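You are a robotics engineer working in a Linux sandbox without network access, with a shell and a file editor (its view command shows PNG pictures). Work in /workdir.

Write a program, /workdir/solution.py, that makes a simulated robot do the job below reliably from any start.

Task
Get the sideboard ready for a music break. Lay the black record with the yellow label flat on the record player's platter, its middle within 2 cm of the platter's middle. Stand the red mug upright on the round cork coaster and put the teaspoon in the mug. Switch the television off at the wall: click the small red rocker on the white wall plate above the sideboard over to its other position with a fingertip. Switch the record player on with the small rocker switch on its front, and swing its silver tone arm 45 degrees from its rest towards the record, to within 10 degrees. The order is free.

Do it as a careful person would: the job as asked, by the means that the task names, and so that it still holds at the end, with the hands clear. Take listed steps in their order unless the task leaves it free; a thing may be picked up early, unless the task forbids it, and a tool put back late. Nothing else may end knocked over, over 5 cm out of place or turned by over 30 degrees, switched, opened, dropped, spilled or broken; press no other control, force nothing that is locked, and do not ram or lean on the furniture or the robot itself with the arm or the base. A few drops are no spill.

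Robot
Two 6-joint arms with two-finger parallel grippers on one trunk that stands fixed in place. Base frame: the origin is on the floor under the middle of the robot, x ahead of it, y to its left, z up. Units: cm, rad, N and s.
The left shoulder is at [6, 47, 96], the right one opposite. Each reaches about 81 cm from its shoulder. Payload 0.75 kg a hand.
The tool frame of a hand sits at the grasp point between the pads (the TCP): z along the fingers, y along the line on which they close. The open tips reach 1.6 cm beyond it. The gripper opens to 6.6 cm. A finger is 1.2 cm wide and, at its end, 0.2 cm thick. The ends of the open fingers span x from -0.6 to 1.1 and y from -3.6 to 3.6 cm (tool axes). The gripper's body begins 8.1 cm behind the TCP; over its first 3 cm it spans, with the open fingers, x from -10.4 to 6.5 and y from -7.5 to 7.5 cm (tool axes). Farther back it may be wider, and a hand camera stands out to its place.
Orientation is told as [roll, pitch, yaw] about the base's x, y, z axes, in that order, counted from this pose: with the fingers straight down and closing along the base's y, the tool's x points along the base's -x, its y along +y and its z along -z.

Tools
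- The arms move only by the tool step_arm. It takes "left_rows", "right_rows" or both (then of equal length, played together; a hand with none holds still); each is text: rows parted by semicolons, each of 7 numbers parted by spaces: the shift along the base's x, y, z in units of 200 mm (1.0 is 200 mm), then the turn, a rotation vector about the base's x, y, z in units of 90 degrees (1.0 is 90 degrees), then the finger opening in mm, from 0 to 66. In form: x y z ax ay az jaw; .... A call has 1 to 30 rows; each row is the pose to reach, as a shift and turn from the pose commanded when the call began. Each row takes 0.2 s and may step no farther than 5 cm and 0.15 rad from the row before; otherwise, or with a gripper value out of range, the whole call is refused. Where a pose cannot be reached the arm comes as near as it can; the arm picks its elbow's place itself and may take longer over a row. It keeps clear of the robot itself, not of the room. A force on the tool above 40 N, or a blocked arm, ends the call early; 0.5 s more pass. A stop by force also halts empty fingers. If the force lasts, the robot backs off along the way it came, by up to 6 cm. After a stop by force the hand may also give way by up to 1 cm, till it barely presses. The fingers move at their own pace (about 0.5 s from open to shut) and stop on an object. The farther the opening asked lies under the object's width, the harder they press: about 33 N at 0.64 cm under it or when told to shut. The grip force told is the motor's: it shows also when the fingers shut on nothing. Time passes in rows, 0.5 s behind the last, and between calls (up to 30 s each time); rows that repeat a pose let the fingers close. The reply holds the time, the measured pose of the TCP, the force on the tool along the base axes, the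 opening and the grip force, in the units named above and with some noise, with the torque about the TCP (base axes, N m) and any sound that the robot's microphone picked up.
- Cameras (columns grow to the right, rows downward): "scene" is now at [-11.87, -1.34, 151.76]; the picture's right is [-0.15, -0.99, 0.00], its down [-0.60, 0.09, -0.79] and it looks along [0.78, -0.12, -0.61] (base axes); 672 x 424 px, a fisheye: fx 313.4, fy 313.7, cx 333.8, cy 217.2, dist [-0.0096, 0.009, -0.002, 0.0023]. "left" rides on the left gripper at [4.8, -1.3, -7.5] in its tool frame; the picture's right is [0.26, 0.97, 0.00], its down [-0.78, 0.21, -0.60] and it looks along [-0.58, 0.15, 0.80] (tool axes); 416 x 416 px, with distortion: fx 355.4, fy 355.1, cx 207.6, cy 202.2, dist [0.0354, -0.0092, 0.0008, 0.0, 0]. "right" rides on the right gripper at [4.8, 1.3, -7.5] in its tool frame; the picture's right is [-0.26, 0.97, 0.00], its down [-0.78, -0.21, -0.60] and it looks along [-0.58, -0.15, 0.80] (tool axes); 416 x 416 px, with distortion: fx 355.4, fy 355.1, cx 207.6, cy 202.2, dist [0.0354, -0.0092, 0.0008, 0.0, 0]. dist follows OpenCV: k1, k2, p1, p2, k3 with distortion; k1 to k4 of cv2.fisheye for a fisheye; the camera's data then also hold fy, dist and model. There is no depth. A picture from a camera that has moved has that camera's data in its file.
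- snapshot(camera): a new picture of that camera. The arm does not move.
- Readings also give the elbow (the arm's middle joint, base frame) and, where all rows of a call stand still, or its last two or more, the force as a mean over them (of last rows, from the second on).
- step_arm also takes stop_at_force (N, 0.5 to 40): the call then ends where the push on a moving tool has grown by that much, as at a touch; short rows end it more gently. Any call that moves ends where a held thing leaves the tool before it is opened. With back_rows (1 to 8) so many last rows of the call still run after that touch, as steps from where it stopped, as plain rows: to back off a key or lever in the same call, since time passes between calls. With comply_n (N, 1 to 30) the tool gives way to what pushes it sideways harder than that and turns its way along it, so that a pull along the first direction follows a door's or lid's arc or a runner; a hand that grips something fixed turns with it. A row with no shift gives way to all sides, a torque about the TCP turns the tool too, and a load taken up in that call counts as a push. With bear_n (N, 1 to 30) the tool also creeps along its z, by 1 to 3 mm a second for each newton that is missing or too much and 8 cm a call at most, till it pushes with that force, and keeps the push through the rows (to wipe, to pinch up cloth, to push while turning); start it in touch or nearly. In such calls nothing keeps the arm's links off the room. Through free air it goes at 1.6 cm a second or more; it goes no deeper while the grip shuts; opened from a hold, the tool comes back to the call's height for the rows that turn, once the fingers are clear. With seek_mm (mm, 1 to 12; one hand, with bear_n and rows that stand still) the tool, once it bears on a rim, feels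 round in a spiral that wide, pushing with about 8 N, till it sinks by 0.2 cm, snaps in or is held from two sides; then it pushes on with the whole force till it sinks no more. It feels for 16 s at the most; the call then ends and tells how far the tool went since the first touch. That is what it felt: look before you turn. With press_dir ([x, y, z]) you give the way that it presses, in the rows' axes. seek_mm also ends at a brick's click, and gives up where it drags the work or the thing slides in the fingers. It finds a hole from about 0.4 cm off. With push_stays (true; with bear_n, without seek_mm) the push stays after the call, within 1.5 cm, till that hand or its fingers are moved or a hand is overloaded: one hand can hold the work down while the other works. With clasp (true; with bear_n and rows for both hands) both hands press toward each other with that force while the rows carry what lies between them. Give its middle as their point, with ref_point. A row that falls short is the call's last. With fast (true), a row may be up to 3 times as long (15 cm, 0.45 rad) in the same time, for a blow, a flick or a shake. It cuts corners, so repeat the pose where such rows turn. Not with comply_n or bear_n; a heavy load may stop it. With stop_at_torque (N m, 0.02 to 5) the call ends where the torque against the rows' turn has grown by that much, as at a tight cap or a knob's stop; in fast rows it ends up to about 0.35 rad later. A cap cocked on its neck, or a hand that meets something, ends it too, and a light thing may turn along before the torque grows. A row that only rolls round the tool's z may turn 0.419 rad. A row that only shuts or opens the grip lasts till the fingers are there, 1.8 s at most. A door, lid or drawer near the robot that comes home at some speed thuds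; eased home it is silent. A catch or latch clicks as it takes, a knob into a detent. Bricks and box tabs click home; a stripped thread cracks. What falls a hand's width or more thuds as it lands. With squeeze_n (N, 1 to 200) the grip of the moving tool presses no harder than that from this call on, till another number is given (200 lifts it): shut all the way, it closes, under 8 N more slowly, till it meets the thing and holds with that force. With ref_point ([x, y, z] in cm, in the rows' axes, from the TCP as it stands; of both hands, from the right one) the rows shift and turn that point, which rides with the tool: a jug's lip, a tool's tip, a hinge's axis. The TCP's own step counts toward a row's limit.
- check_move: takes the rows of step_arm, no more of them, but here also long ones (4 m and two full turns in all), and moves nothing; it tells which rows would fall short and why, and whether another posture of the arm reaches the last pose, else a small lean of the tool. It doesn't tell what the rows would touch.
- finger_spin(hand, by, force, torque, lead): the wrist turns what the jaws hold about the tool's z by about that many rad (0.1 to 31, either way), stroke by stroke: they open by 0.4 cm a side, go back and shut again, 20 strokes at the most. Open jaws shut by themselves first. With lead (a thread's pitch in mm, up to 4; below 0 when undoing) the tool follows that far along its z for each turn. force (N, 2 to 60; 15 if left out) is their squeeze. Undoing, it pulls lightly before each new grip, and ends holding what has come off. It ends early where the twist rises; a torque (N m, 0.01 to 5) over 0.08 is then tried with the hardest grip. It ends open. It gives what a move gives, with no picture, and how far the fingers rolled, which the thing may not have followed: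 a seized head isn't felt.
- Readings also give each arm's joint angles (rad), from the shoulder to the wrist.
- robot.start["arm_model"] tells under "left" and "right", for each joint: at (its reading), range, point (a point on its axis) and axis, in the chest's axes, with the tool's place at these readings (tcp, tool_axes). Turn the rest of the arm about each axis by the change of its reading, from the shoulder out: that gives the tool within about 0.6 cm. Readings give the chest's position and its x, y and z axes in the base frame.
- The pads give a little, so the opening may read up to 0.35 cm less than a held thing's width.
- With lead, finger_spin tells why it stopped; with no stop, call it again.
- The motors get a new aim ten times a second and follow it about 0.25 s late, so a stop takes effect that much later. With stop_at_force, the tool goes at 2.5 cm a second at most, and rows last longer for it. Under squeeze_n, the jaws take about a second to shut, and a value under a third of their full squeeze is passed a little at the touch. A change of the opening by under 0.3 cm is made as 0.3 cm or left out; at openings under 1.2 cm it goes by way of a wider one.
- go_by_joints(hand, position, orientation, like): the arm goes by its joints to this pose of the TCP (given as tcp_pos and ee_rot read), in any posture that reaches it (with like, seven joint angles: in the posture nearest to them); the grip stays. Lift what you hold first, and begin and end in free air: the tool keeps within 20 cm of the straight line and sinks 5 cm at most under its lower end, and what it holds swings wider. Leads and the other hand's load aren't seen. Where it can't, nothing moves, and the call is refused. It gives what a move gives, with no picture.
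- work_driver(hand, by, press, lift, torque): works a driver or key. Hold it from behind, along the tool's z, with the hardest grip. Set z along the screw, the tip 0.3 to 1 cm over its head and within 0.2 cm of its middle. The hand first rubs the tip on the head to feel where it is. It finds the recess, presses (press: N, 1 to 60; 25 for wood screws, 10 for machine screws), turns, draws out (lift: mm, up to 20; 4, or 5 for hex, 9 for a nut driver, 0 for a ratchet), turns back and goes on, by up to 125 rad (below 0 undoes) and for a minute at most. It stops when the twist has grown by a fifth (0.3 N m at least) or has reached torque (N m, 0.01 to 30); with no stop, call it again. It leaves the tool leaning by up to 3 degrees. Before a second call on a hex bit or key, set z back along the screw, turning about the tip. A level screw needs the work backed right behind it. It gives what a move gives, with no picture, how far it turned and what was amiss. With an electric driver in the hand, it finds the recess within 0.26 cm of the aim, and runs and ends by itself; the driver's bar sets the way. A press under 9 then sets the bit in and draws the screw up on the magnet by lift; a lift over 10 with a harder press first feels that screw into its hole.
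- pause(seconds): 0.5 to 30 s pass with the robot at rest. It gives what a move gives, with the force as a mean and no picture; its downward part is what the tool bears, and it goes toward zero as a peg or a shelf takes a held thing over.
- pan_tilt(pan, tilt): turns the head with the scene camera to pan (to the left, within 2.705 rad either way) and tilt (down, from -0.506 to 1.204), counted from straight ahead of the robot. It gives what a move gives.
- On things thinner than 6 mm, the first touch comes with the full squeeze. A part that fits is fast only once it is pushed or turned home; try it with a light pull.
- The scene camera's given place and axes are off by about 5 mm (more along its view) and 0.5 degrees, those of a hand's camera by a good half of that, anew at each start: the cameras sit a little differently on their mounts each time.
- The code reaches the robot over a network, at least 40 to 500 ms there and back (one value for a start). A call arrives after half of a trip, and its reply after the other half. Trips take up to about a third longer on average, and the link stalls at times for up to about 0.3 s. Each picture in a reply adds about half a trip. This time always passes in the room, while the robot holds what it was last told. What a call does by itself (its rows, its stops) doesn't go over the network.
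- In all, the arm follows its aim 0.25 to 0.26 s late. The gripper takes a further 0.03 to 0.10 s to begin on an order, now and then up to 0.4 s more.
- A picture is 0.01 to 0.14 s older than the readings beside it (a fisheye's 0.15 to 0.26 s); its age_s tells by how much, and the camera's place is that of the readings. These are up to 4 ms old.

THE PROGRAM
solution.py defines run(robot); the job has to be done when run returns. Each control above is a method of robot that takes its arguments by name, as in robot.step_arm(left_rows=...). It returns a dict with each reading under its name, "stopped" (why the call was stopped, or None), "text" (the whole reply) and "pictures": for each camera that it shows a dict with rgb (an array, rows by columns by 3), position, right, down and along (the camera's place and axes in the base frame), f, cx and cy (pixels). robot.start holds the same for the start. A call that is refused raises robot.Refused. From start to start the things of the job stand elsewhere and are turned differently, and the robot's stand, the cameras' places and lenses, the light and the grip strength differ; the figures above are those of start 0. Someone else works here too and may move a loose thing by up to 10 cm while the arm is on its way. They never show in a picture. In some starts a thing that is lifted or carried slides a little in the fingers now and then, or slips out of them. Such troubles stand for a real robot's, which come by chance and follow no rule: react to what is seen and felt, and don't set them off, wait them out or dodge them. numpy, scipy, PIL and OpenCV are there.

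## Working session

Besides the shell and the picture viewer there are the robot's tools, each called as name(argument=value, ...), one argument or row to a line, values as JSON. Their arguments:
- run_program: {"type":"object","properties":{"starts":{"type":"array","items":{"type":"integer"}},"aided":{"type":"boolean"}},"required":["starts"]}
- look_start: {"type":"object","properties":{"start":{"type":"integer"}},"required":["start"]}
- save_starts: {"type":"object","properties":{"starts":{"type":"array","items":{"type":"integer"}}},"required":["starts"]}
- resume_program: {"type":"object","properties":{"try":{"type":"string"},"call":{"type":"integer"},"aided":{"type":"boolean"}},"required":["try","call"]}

Start 0 reads:
t: 0.0
left_tcp_pos: [28.56, 5.09, 106.03]
left_ee_rot: [0.012, 0.007, -0.003]
left_ft_force: [-0.8, 1.3, -0.3]
left_ft_torque: [-0.02, -0.03, 0.04]
left_gripper_width: 6.59
left_grasp_force: 0.1
left_joint angles: [1.077, 0.45, 0.0, 0.934, 0.002, 1.772, 1.073]
left_elbow: [14.7, 30.81, 120.4]
right_tcp_pos: [28.03, -21.67, 112.4]
right_ee_rot: [-0.007, 0.005, 0.002]
right_ft_force: [-0.4, 0.4, 0.1]
right_ft_torque: [0.01, -0.02, -0.02]
right_gripper_width: 6.59
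right_grasp_force: 0.0
right_joint angles: [0.855, -0.052, 0.0, 1.417, 0.0, 1.785, 0.853]
right_elbow: [8.9, -43.7, 126.29]
chest position: [-0.01, -0.0, 96.01]
chest axes: [[1.0, 0.0, 0.0], [0.0, 1.0, 0.0], [0.0, 0.0, 1.0]]
head pan, tilt: [-0.15, 0.658]
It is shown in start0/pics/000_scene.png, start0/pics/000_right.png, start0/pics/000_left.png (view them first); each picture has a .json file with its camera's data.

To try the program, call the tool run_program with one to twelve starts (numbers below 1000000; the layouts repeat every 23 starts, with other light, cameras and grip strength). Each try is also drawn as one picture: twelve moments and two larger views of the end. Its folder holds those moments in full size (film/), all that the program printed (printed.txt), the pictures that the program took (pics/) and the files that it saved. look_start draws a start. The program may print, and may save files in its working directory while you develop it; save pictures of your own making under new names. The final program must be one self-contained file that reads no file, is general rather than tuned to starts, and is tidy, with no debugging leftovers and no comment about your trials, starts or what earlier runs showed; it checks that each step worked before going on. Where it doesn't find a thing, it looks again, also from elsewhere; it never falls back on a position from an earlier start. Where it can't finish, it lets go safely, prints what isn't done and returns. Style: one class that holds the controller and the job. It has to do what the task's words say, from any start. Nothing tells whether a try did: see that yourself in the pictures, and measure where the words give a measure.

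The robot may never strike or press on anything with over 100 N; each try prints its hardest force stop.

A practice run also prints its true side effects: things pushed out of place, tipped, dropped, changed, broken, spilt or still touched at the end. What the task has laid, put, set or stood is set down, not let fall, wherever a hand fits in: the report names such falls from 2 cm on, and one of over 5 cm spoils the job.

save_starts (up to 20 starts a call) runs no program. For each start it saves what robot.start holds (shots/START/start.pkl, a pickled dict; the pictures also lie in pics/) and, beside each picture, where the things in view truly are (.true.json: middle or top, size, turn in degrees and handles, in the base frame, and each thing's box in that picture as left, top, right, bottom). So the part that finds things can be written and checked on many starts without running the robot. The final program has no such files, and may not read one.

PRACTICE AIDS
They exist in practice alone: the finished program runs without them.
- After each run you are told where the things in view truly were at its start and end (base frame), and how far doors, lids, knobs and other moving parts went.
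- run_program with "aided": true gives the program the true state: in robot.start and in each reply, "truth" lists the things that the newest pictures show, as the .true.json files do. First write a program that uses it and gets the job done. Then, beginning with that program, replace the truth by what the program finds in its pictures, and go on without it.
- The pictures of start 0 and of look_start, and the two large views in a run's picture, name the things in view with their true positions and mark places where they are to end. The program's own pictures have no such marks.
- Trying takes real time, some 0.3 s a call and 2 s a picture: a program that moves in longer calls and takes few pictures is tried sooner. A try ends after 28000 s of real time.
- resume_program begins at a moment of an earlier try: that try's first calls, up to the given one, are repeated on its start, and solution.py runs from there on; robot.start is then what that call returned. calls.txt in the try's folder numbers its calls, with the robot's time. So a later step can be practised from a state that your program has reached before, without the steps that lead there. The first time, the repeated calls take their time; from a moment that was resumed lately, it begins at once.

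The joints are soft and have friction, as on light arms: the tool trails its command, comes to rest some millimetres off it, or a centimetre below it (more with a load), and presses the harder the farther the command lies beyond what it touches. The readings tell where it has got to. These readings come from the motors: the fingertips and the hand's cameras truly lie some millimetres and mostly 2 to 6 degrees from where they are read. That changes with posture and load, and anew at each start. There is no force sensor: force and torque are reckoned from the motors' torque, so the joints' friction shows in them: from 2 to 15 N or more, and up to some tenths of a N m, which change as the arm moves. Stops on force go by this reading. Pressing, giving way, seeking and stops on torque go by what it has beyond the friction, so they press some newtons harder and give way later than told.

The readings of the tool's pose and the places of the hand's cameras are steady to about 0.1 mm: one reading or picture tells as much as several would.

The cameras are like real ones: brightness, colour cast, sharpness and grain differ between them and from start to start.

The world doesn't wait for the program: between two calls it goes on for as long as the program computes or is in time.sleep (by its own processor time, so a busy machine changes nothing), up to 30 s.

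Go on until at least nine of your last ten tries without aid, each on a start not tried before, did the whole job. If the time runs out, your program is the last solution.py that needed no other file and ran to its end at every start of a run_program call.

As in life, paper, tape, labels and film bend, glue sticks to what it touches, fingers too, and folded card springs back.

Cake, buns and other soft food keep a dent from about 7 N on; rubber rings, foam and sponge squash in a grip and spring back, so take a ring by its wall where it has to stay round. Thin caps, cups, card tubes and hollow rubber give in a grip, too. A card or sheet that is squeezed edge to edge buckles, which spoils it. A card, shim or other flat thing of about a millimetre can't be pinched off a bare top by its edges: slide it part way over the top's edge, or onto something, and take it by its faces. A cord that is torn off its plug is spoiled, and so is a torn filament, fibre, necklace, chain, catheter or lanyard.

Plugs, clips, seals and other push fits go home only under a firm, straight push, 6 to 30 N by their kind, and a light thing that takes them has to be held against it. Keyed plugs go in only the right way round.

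```bash
cd /workdir; ls -laR . | head -50; cat start0/pics/*.json; nproc; free -g; python3 -V; pip list 2>/dev/null
```

```text
.:
total 16
drwxr-xr-x  4 agent agent 4096 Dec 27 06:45 .
drwxr-xr-x 22 root  root  4096 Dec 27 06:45 ..
drwxr-xr-x  2 agent agent 4096 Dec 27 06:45 pics
drwxr-xr-x  3 agent agent 4096 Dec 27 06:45 start0

./pics:
total 8
drwxr-xr-x 2 agent agent 4096 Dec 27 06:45 .
drwxr-xr-x 4 agent agent 4096 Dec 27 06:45 ..

./start0:
total 12
drwxr-xr-x 3 agent agent 4096 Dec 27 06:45 .
drwxr-xr-x 4 agent agent 4096 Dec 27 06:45 ..
drwxr-xr-x 2 agent agent 4096 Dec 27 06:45 pics

./start0/pics:
total 920
drwxr-xr-x 2 agent agent   4096 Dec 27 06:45 .
drwxr-xr-x 3 agent agent   4096 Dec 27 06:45 ..
-rw-r--r-- 1 agent agent    269 Jan  1  1970 000_left.json
-rw-r--r-- 1 agent agent 252038 Jan  1  1970 000_left.png
-rw-r--r-- 1 agent agent    271 Jan  1  1970 000_right.json
-rw-r--r-- 1 agent agent 254034 Jan  1  1970 000_right.png
-rw-r--r-- 1 agent agent    271 Jan  1  1970 000_scene.json
-rw-r--r-- 1 agent agent 407225 Jan  1  1970 000_scene.png
{"position": [23.88, 3.7, 113.59], "right": [-0.2533, 0.9673, 0.0157], "down": [0.7806, 0.1947, 0.5941], "along": [0.5715, 0.1628, -0.8043], "f": 355.4, "cx": 207.6, "cy": 202.2, "fy": 355.1, "dist": [0.0354, -0.0092, 0.0008, 0.0, 0], "model": "radial", "age_s": 0.038}{"position": [23.3, -20.34, 119.89], "right": [0.2548, 0.967, -0.0063], "down": [0.7796, -0.2016, 0.593], "along": [0.5721, -0.1559, -0.8052], "f": 355.4, "cx": 207.6, "cy": 202.2, "fy": 355.1, "dist": [0.0354, -0.0092, 0.0008, 0.0, 0], "model": "radial", "age_s": 0.037}{"position": [-11.87, -1.34, 151.76], "right": [-0.15, -0.9887, 0.0], "down": [-0.6046, 0.0917, -0.7913], "along": [0.7823, -0.1187, -0.6115], "f": 313.4, "cx": 333.8, "cy": 217.2, "fy":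 313.7, "dist": [-0.0096, 0.009, -0.002, 0.0023], "model": "fisheye", "age_s": 0.186}2
               total        used        free      shared  buff/cache   available
Mem:               3           0           3           0           0           3
Swap:              0           0           0
Python 3.13.15
```

View /workdir/start0/pics/000_scene.png

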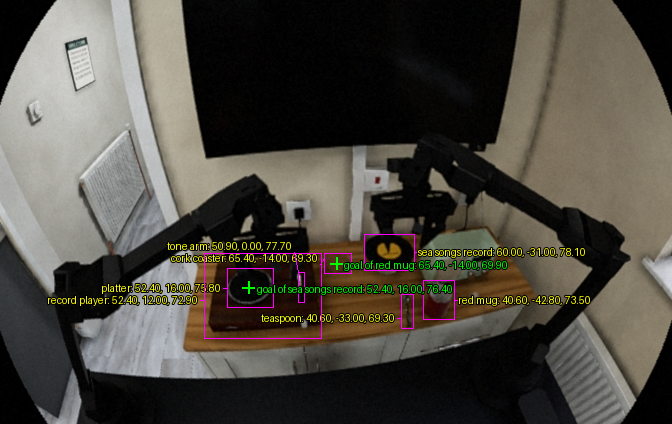

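View /workdir/start0/pics/000_right.png

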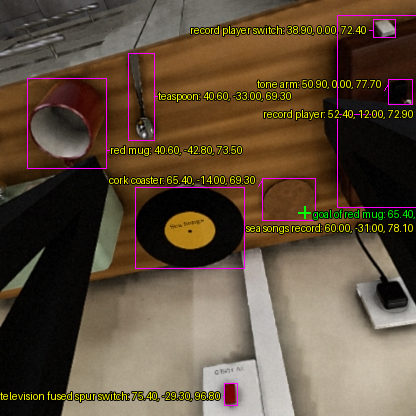

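View /workdir/start0/pics/000_left.png

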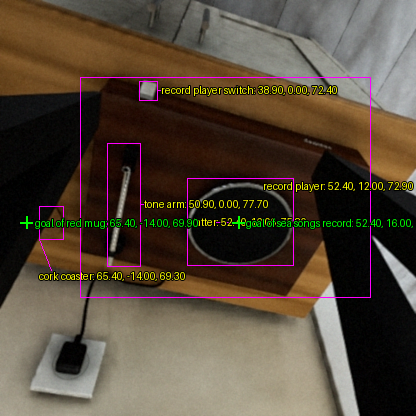

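save_starts(
  starts=[0,1,2,3,4,5,6,7,8,9,10,11,12,13,14,15,16,17,18,19],
)

```text
shots/0: start.pkl, pics/000_scene.true.json, pics/000_right.true.json, pics/000_left.true.json
shots/1: start.pkl, pics/000_scene.true.json, pics/000_right.true.json, pics/000_left.true.json
shots/2: start.pkl, pics/000_scene.true.json, pics/000_right.true.json, pics/000_left.true.json
shots/3: start.pkl, pics/000_scene.true.json, pics/000_right.true.json, pics/000_left.true.json
shots/4: start.pkl, pics/000_scene.true.json, pics/000_right.true.json, pics/000_left.true.json
shots/5: start.pkl, pics/000_scene.true.json, pics/000_right.true.json, pics/000_left.true.json
shots/6: start.pkl, pics/000_scene.true.json, pics/000_right.true.json, pics/000_left.true.json
shots/7: start.pkl, pics/000_scene.true.json, pics/000_right.true.json, pics/000_left.true.json
shots/8: start.pkl, pics/000_scene.true.json, pics/000_right.true.json, pics/000_left.true.json
shots/9: start.pkl, pics/000_scene.true.json, pics/000_right.true.json, pics/000_left.true.json
shots/10: start.pkl, pics/000_scene.true.json, pics/000_right.true.json, pics/000_left.true.json
shots/11: start.pkl, pics/000_scene.true.json, pics/000_right.true.json, pics/000_left.true.json
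shots/12: start.pkl, pics/000_scene.true.json, pics/000_right.true.json, pics/000_left.true.json
shots/13: start.pkl, pics/000_scene.true.json, pics/000_right.true.json, pics/000_left.true.json
shots/14: start.pkl, pics/000_scene.true.json, pics/000_right.true.json, pics/000_left.true.json
shots/15: start.pkl, pics/000_scene.true.json, pics/000_right.true.json, pics/000_left.true.json
shots/16: start.pkl, pics/000_scene.true.json, pics/000_right.true.json, pics/000_left.true.json
shots/17: start.pkl, pics/000_scene.true.json, pics/000_right.true.json, pics/000_left.true.json
shots/18: start.pkl, pics/000_scene.true.json, pics/000_right.true.json, pics/000_left.true.json
shots/19: start.pkl, pics/000_scene.true.json, pics/000_right.true.json, pics/000_left.true.json
```

```bash
cd /workdir; ls -R shots | head -40; python3 -c "
import numpy, scipy, cv2, PIL
print(numpy.__version__, scipy.__version__, cv2.__version__, PIL.__version__)
"; python3 -c "import matplotlib"; python3 -c "import torch"; python3 -c "import sklearn"; python3 -c "import skimage"
```

```text
shots:
0
1
10
11
12
13
14
15
16
17
18
19
2
3
4
5
6
7
8
9

shots/0:
pics
start.pkl

shots/0/pics:
000_left.json
000_left.png
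000_left.true.json
000_right.json
000_right.png
000_right.true.json
000_scene.json
000_scene.png
000_scene.true.json

shots/1:
pics
start.pkl
2.3.5 1.16.1 4.12.0 12.3.0Traceback (most recent call last):
  File "<string>", line 1, in <module>
    import matplotlib
ModuleNotFoundError: No module named 'matplotlib'
Traceback (most recent call last):
  File "<string>", line 1, in <module>
    import torch
ModuleNotFoundError: No module named 'torch'
Traceback (most recent call last):
  File "<string>", line 1, in <module>
    import sklearn
ModuleNotFoundError: No module named 'sklearn'
Traceback (most recent call last):
  File "<string>", line 1, in <module>
    import skimage
ModuleNotFoundError: No module named 'skimage'
```

```bash
cd /workdir; for f in shots/0/pics/*.true.json; do echo $f; cat $f; echo; done; python3 -c "
import pickle, numpy as np
d=pickle.load(open('shots/0/start.pkl','rb'))
def show(d,ind=0):
    for k,v in d.items():
        if isinstance(v,dict):
            print(' '*ind+str(k)+':'); show(v,ind+2)
        elif isinstance(v,np.ndarray) and v.size>30: print(' '*ind+str(k),v.shape,v.dtype)
        else: print(' '*ind+repr(k),repr(v))
show(d)
"
```

```text
shots/0/pics/000_left.true.json
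{"time_s": 0.0, "things": [{"name": "sea songs record", "centre": [60.0, -31.0, 78.1], "size": [17.2, 17.2, 0.2], "yaw": 90.0, "tilt": 0, "foot_top_z": [78.0, 78.2]}, {"name": "record player platter", "top": [52.4, 16.0, 76.4], "size": [5.0, 5.0], "yaw": 90.0}, {"name": "red mug", "centre": [40.6, -42.8, 73.5], "size": [11.3, 8.0, 9.0], "yaw": -25.0, "tilt": 0, "foot_top_z": [69.0, 78.0], "handles": [[45.1, -44.9, 73.9]]}, {"name": "cork coaster", "centre": [65.4, -14.0, 69.3], "size": [9.4, 9.4, 0.6], "yaw": 93.0, "tilt": 0, "foot_top_z": [69.0, 69.6], "box": [39, 206, 63, 239]}, {"name": "teaspoon", "centre": [40.6, -33.0, 69.3], "size": [2.4, 13.0, 0.7], "yaw": -102.0, "tilt": 0, "foot_top_z": [69.0, 69.7]}, {"name": "television fused spur switch", "centre": [75.4, -29.3, 96.8], "handles": [[75.0, -29.3, 96.7]], "moves": "turns", "axis": [0.0, -1.0, 0.0], "pivot": [75.5, -29.3, 96.8], "now": 12.0, "shut_open": [-12.0, 12.0]}, {"name": "record player switch", "centre": [38.9, 0.0, 72.4], "handles": [[38.5, 0.0, 72.5]], "moves": "turns", "axis": [0.0, -1.0, 0.0], "pivot": [39.0, 0.0, 72.4], "now": -12.0, "shut_open": [-12.0, 12.0], "box": [139, 81, 157, 100]}, {"name": "tone arm", "centre": [50.9, 0.0, 77.7], "handles": [[45.4, 0.0, 79.3]], "moves": "turns", "axis": [0.0, 0.0, -1.0], "pivot": [60.9, 0.0, 77.0], "now": 0.0, "shut_open": [0.0, 55.0], "box": [107, 143, 140, 266]}, {"name": "platter", "centre": [52.4, 16.0, 75.8], "moves": "turns", "axis": [0.0, 0.0, 1.0], "pivot": [52.4, 16.0, 75.2], "now": 0.0, "shut_open": [0.0, 360.0], "box": [187, 178, 293, 265]}, {"name": "record player", "centre": [52.4, 12.0, 72.9], "size": [34.0, 26.0, 7.8], "yaw": -90.0, "tilt": 0, "foot_top_z": [69.0, 76.8], "box": [80, 77, 370, 297]}]}
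shots/0/pics/000_right.true.json
{"time_s": 0.0, "things": [{"name": "sea songs record", "centre": [60.0, -31.0, 78.1], "size": [17.2, 17.2, 0.2], "yaw": 90.0, "tilt": 0, "foot_top_z": [78.0, 78.2], "box": [135, 187, 244, 268]}, {"name": "record player platter", "top": [52.4, 16.0, 76.4], "size": [5.0, 5.0], "yaw": 90.0}, {"name": "red mug", "centre": [40.6, -42.8, 73.5], "size": [11.3, 8.0, 9.0], "yaw": -25.0, "tilt": 0, "foot_top_z": [69.0, 78.0], "handles": [[45.1, -44.9, 73.9]], "box": [27, 78, 106, 168]}, {"name": "cork coaster", "centre": [65.4, -14.0, 69.3], "size": [9.4, 9.4, 0.6], "yaw": 93.0, "tilt": 0, "foot_top_z": [69.0, 69.6], "box": [262, 178, 315, 220]}, {"name": "teaspoon", "centre": [40.6, -33.0, 69.3], "size": [2.4, 13.0, 0.7], "yaw": -102.0, "tilt": 0, "foot_top_z": [69.0, 69.7], "box": [128, 53, 154, 140]}, {"name": "television fused spur switch", "centre": [75.4, -29.3, 96.8], "handles": [[75.0, -29.3, 96.7]], "moves": "turns", "axis": [0.0, -1.0, 0.0], "pivot": [75.5, -29.3, 96.8], "now": 12.0, "shut_open": [-12.0, 12.0], "box": [224, 383, 237, 405]}, {"name": "record player switch", "centre": [38.9, 0.0, 72.4], "handles": [[38.5, 0.0, 72.5]], "moves": "turns", "axis": [0.0, -1.0, 0.0], "pivot": [39.0, 0.0, 72.4], "now": -12.0, "shut_open": [-12.0, 12.0], "box": [373, 19, 395, 37]}, {"name": "tone arm", "centre": [50.9, 0.0, 77.7], "handles": [[45.4, 0.0, 79.3]], "moves": "turns", "axis": [0.0, 0.0, -1.0], "pivot": [60.9, 0.0, 77.0], "now": 0.0, "shut_open": [0.0, 55.0], "box": [388, 79, 412, 104]}, {"name": "platter", "centre": [52.4, 16.0, 75.8], "moves": "turns", "axis": [0.0, 0.0, 1.0], "pivot": [52.4, 16.0, 75.2], "now": 0.0, "shut_open": [0.0, 360.0]}, {"name": "record player", "centre": [52.4, 12.0, 72.9], "size": [34.0, 26.0, 7.8], "yaw": -90.0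, "tilt": 0, "foot_top_z": [69.0, 76.8], "box": [337, 15, 424, 207]}]}
shots/0/pics/000_scene.true.json
{"time_s": 0.0, "things": [{"name": "sea songs record", "centre": [60.0, -31.0, 78.1], "size": [17.2, 17.2, 0.2], "yaw": 90.0, "tilt": 0, "foot_top_z": [78.0, 78.2], "box": [364, 234, 414, 270]}, {"name": "record player platter", "top": [52.4, 16.0, 76.4], "size": [5.0, 5.0], "yaw": 90.0}, {"name": "red mug", "centre": [40.6, -42.8, 73.5], "size": [11.3, 8.0, 9.0], "yaw": -25.0, "tilt": 0, "foot_top_z": [69.0, 78.0], "handles": [[45.1, -44.9, 73.9]], "box": [423, 280, 454, 319]}, {"name": "cork coaster", "centre": [65.4, -14.0, 69.3], "size": [9.4, 9.4, 0.6], "yaw": 93.0, "tilt": 0, "foot_top_z": [69.0, 69.6], "box": [324, 253, 351, 273]}, {"name": "teaspoon", "centre": [40.6, -33.0, 69.3], "size": [2.4, 13.0, 0.7], "yaw": -102.0, "tilt": 0, "foot_top_z": [69.0, 69.7], "box": [401, 294, 413, 328]}, {"name": "television fused spur switch", "centre": [75.4, -29.3, 96.8], "handles": [[75.0, -29.3, 96.7]], "moves": "turns", "axis": [0.0, -1.0, 0.0], "pivot": [75.5, -29.3, 96.8], "now": 12.0, "shut_open": [-12.0, 12.0]}, {"name": "record player switch", "centre": [38.9, 0.0, 72.4], "handles": [[38.5, 0.0, 72.5]], "moves": "turns", "axis": [0.0, -1.0, 0.0], "pivot": [39.0, 0.0, 72.4], "now": -12.0, "shut_open": [-12.0, 12.0]}, {"name": "tone arm", "centre": [50.9, 0.0, 77.7], "handles": [[45.4, 0.0, 79.3]], "moves": "turns", "axis": [0.0, 0.0, -1.0], "pivot": [60.9, 0.0, 77.0], "now": 0.0, "shut_open": [0.0, 55.0], "box": [298, 272, 304, 302]}, {"name": "platter", "centre": [52.4, 16.0, 75.8], "moves": "turns", "axis": [0.0, 0.0, 1.0], "pivot": [52.4, 16.0, 75.2], "now": 0.0, "shut_open": [0.0, 360.0], "box": [227, 268, 273, 307]}, {"name": "record player", "centre": [52.4,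 12.0, 72.9], "size": [34.0, 26.0, 7.8], "yaw": -90.0, "tilt": 0, "foot_top_z": [69.0, 76.8], "box": [204, 253, 321, 338]}]}
'stopped' None
'text' 't: 0.0\nleft_tcp_pos: [28.56, 5.09, 106.03]\nleft_ee_rot: [0.012, 0.007, -0.003]\nleft_ft_force: [-0.8, 1.3, -0.3]\nleft_ft_torque: [-0.02, -0.03, 0.04]\nleft_gripper_width: 6.59\nleft_grasp_force: 0.1\nleft_joint angles: [1.077, 0.45, 0.0, 0.934, 0.002, 1.772, 1.073]\nleft_elbow: [14.7, 30.81, 120.4]\nright_tcp_pos: [28.03, -21.67, 112.4]\nright_ee_rot: [-0.007, 0.005, 0.002]\nright_ft_force: [-0.4, 0.4, 0.1]\nright_ft_torque: [0.01, -0.02, -0.02]\nright_gripper_width: 6.59\nright_grasp_force: 0.0\nright_joint angles: [0.855, -0.052, 0.0, 1.417, 0.0, 1.785, 0.853]\nright_elbow: [8.9, -43.7, 126.29]\nchest position: [-0.01, -0.0, 96.01]\nchest axes: [[1.0, 0.0, 0.0], [0.0, 1.0, 0.0], [0.0, 0.0, 1.0]]\nhead pan, tilt: [-0.15, 0.658]'
't' 0.0
'left_tcp_pos' [28.56, 5.09, 106.03]
'left_ee_rot' [0.012, 0.007, -0.003]
'left_ft_force' [-0.8, 1.3, -0.3]
'left_ft_torque' [-0.02, -0.03, 0.04]
'left_gripper_width' 6.59
'left_grasp_force' 0.1
'left_joint angles' [1.077, 0.45, 0.0, 0.934, 0.002, 1.772, 1.073]
'left_elbow' [14.7, 30.81, 120.4]
'right_tcp_pos' [28.03, -21.67, 112.4]
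'right_ee_rot' [-0.007, 0.005, 0.002]
'right_ft_force' [-0.4, 0.4, 0.1]
'right_ft_torque' [0.01, -0.02, -0.02]
'right_gripper_width' 6.59
'right_grasp_force' 0.0
'right_joint angles' [0.855, -0.052, 0.0, 1.417, 0.0, 1.785, 0.853]
'right_elbow' [8.9, -43.7, 126.29]
'chest position' [-0.01, -0.0, 96.01]
'chest axes' [[1.0, 0.0, 0.0], [0.0, 1.0, 0.0], [0.0, 0.0, 1.0]]
'head pan, tilt' [-0.15, 0.658]
pictures:
  scene:
    'position' array([-11.87,  -1.34, 151.76])
    'right' array([-0.15  , -0.9887,  0.    ])
    'down' array([-0.6046,  0.0917, -0.7913])
    'along' array([ 0.7823, -0.1187, -0.6115])
    'f' 313.4
    'cx' 333.8
    'cy' 217.2
    'fy' 313.7
    'dist' array([-0.0096,  0.009 , -0.002 ,  0.0023])
    'model' 'fisheye'
    'age_s' 0.186
    rgb (424, 672, 3) uint8
  right:
    'position' array([ 23.3 , -20.34, 119.89])
    'right' array([ 0.2548,  0.967 , -0.0063])
    'down' array([ 0.7796, -0.2016,  0.593 ])
    'along' array([ 0.5721, -0.1559, -0.8052])
    'f' 355.4
    'cx' 207.6
    'cy' 202.2
    'fy' 355.1
    'dist' array([ 0.0354, -0.0092,  0.0008,  0.    ,  0.    ])
    'model' 'radial'
    'age_s' 0.037
    rgb (416, 416, 3) uint8
  left:
    'position' array([ 23.88,   3.7 , 113.59])
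    'right' array([-0.2533,  0.9673,  0.0157])
    'down' array([0.7806, 0.1947, 0.5941])
    'along' array([ 0.5715,  0.1628, -0.8043])
    'f' 355.4
    'cx' 207.6
    'cy' 202.2
    'fy' 355.1
    'dist' array([ 0.0354, -0.0092,  0.0008,  0.    ,  0.    ])
    'model' 'radial'
    'age_s' 0.038
    rgb (416, 416, 3) uint8
arm_model:
  left:
    'at' [1.07687, 0.44977, 0.0, 0.93393, 0.00087, 1.77203, 1.0732]
    'range' [[-3.05433, 3.05433], [-1.81514, 1.22173], [0.0, 0.0], [0.03491, 3.10669], [-3.05433, 3.05433], [-1.8326, 2.19911], [-3.05433, 3.05433]]
    'point' [[6.0, 47.0, -4.8], [6.0, 47.0, 0.0], [6.0, 47.0, 0.0], [14.73, 30.79, 24.43], [24.05, 13.49, 28.15], [28.7, 4.84, 30.0], [28.63, 4.97, 19.53]]
    'axis' [[0.0, 0.0, -1.0], [0.8804, 0.4742, 0.0], [0.0, 0.0, 0.0], [0.8804, 0.4742, 0.0], [-0.4659, 0.8651, -0.186], [0.8805, 0.474, -0.0009], [0.0076, -0.0121, 0.9999]]
    'slides' [False, False, False, False, False, False, False]
    'tcp' [28.56, 5.08, 10.03]
    'tool_axes' [[-1.0, 0.0029, 0.0068], [0.003, 0.9999, 0.0121], [-0.0068, 0.0121, -0.9999]]
  right:
    'at' [0.85469, -0.05219, 0.0, 1.41791, 0.00052, 1.78565, 0.85277]
    'range' [[-3.05433, 3.05433], [-1.81514, 1.22173], [0.0, 0.0], [0.03491, 3.10669], [-3.05433, 3.05433], [-1.8326, 2.19911], [-3.05433, 3.05433]]
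    'point' [[6.0, -47.0, -4.81], [6.0, -47.0, 0.0], [6.0, -47.0, 0.0], [8.88, -43.69, 30.27], [21.73, -28.92, 34.34], [28.16, -21.54, 36.38], [28.09, -21.61, 25.91]]
    'axis' [[0.0, 0.0, 1.0], [-0.7544, 0.6564, 0.0], [0.0, 0.0, 0.0], [-0.7544, 0.6564, 0.0], [0.6427, 0.7386, 0.2037], [-0.7544, 0.6564, 0.0005], [-0.0068, -0.0071, -1.0]]
    'slides' [False, False, False, False, False, False, False]
    'tcp' [28.03, -21.68, 16.41]
    'tool_axes' [[-1.0, -0.0012, 0.006], [-0.0012, 1.0, -0.0071], [-0.006, -0.0071, -1.0]]
```

save_starts(
  starts=[20,21,22,23,24,25,26,27,28,29,30,31,32,33,34,35,36,37,38,39],
)

```text
shots/20: start.pkl, pics/000_scene.true.json, pics/000_right.true.json, pics/000_left.true.json
shots/21: start.pkl, pics/000_scene.true.json, pics/000_right.true.json, pics/000_left.true.json
shots/22: start.pkl, pics/000_scene.true.json, pics/000_right.true.json, pics/000_left.true.json
shots/23: start.pkl, pics/000_scene.true.json, pics/000_right.true.json, pics/000_left.true.json
shots/24: start.pkl, pics/000_scene.true.json, pics/000_right.true.json, pics/000_left.true.json
shots/25: start.pkl, pics/000_scene.true.json, pics/000_right.true.json, pics/000_left.true.json
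shots/26: start.pkl, pics/000_scene.true.json, pics/000_right.true.json, pics/000_left.true.json
shots/27: start.pkl, pics/000_scene.true.json, pics/000_right.true.json, pics/000_left.true.json
shots/28: start.pkl, pics/000_scene.true.json, pics/000_right.true.json, pics/000_left.true.json
shots/29: start.pkl, pics/000_scene.true.json, pics/000_right.true.json, pics/000_left.true.json
shots/30: start.pkl, pics/000_scene.true.json, pics/000_right.true.json, pics/000_left.true.json
shots/31: start.pkl, pics/000_scene.true.json, pics/000_right.true.json, pics/000_left.true.json
shots/32: start.pkl, pics/000_scene.true.json, pics/000_right.true.json, pics/000_left.true.json
shots/33: start.pkl, pics/000_scene.true.json, pics/000_right.true.json, pics/000_left.true.json
shots/34: start.pkl, pics/000_scene.true.json, pics/000_right.true.json, pics/000_left.true.json
shots/35: start.pkl, pics/000_scene.true.json, pics/000_right.true.json, pics/000_left.true.json
shots/36: start.pkl, pics/000_scene.true.json, pics/000_right.true.json, pics/000_left.true.json
shots/37: start.pkl, pics/000_scene.true.json, pics/000_right.true.json, pics/000_left.true.json
shots/38: start.pkl, pics/000_scene.true.json, pics/000_right.true.json, pics/000_left.true.json
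shots/39: start.pkl, pics/000_scene.true.json, pics/000_right.true.json, pics/000_left.true.json
```

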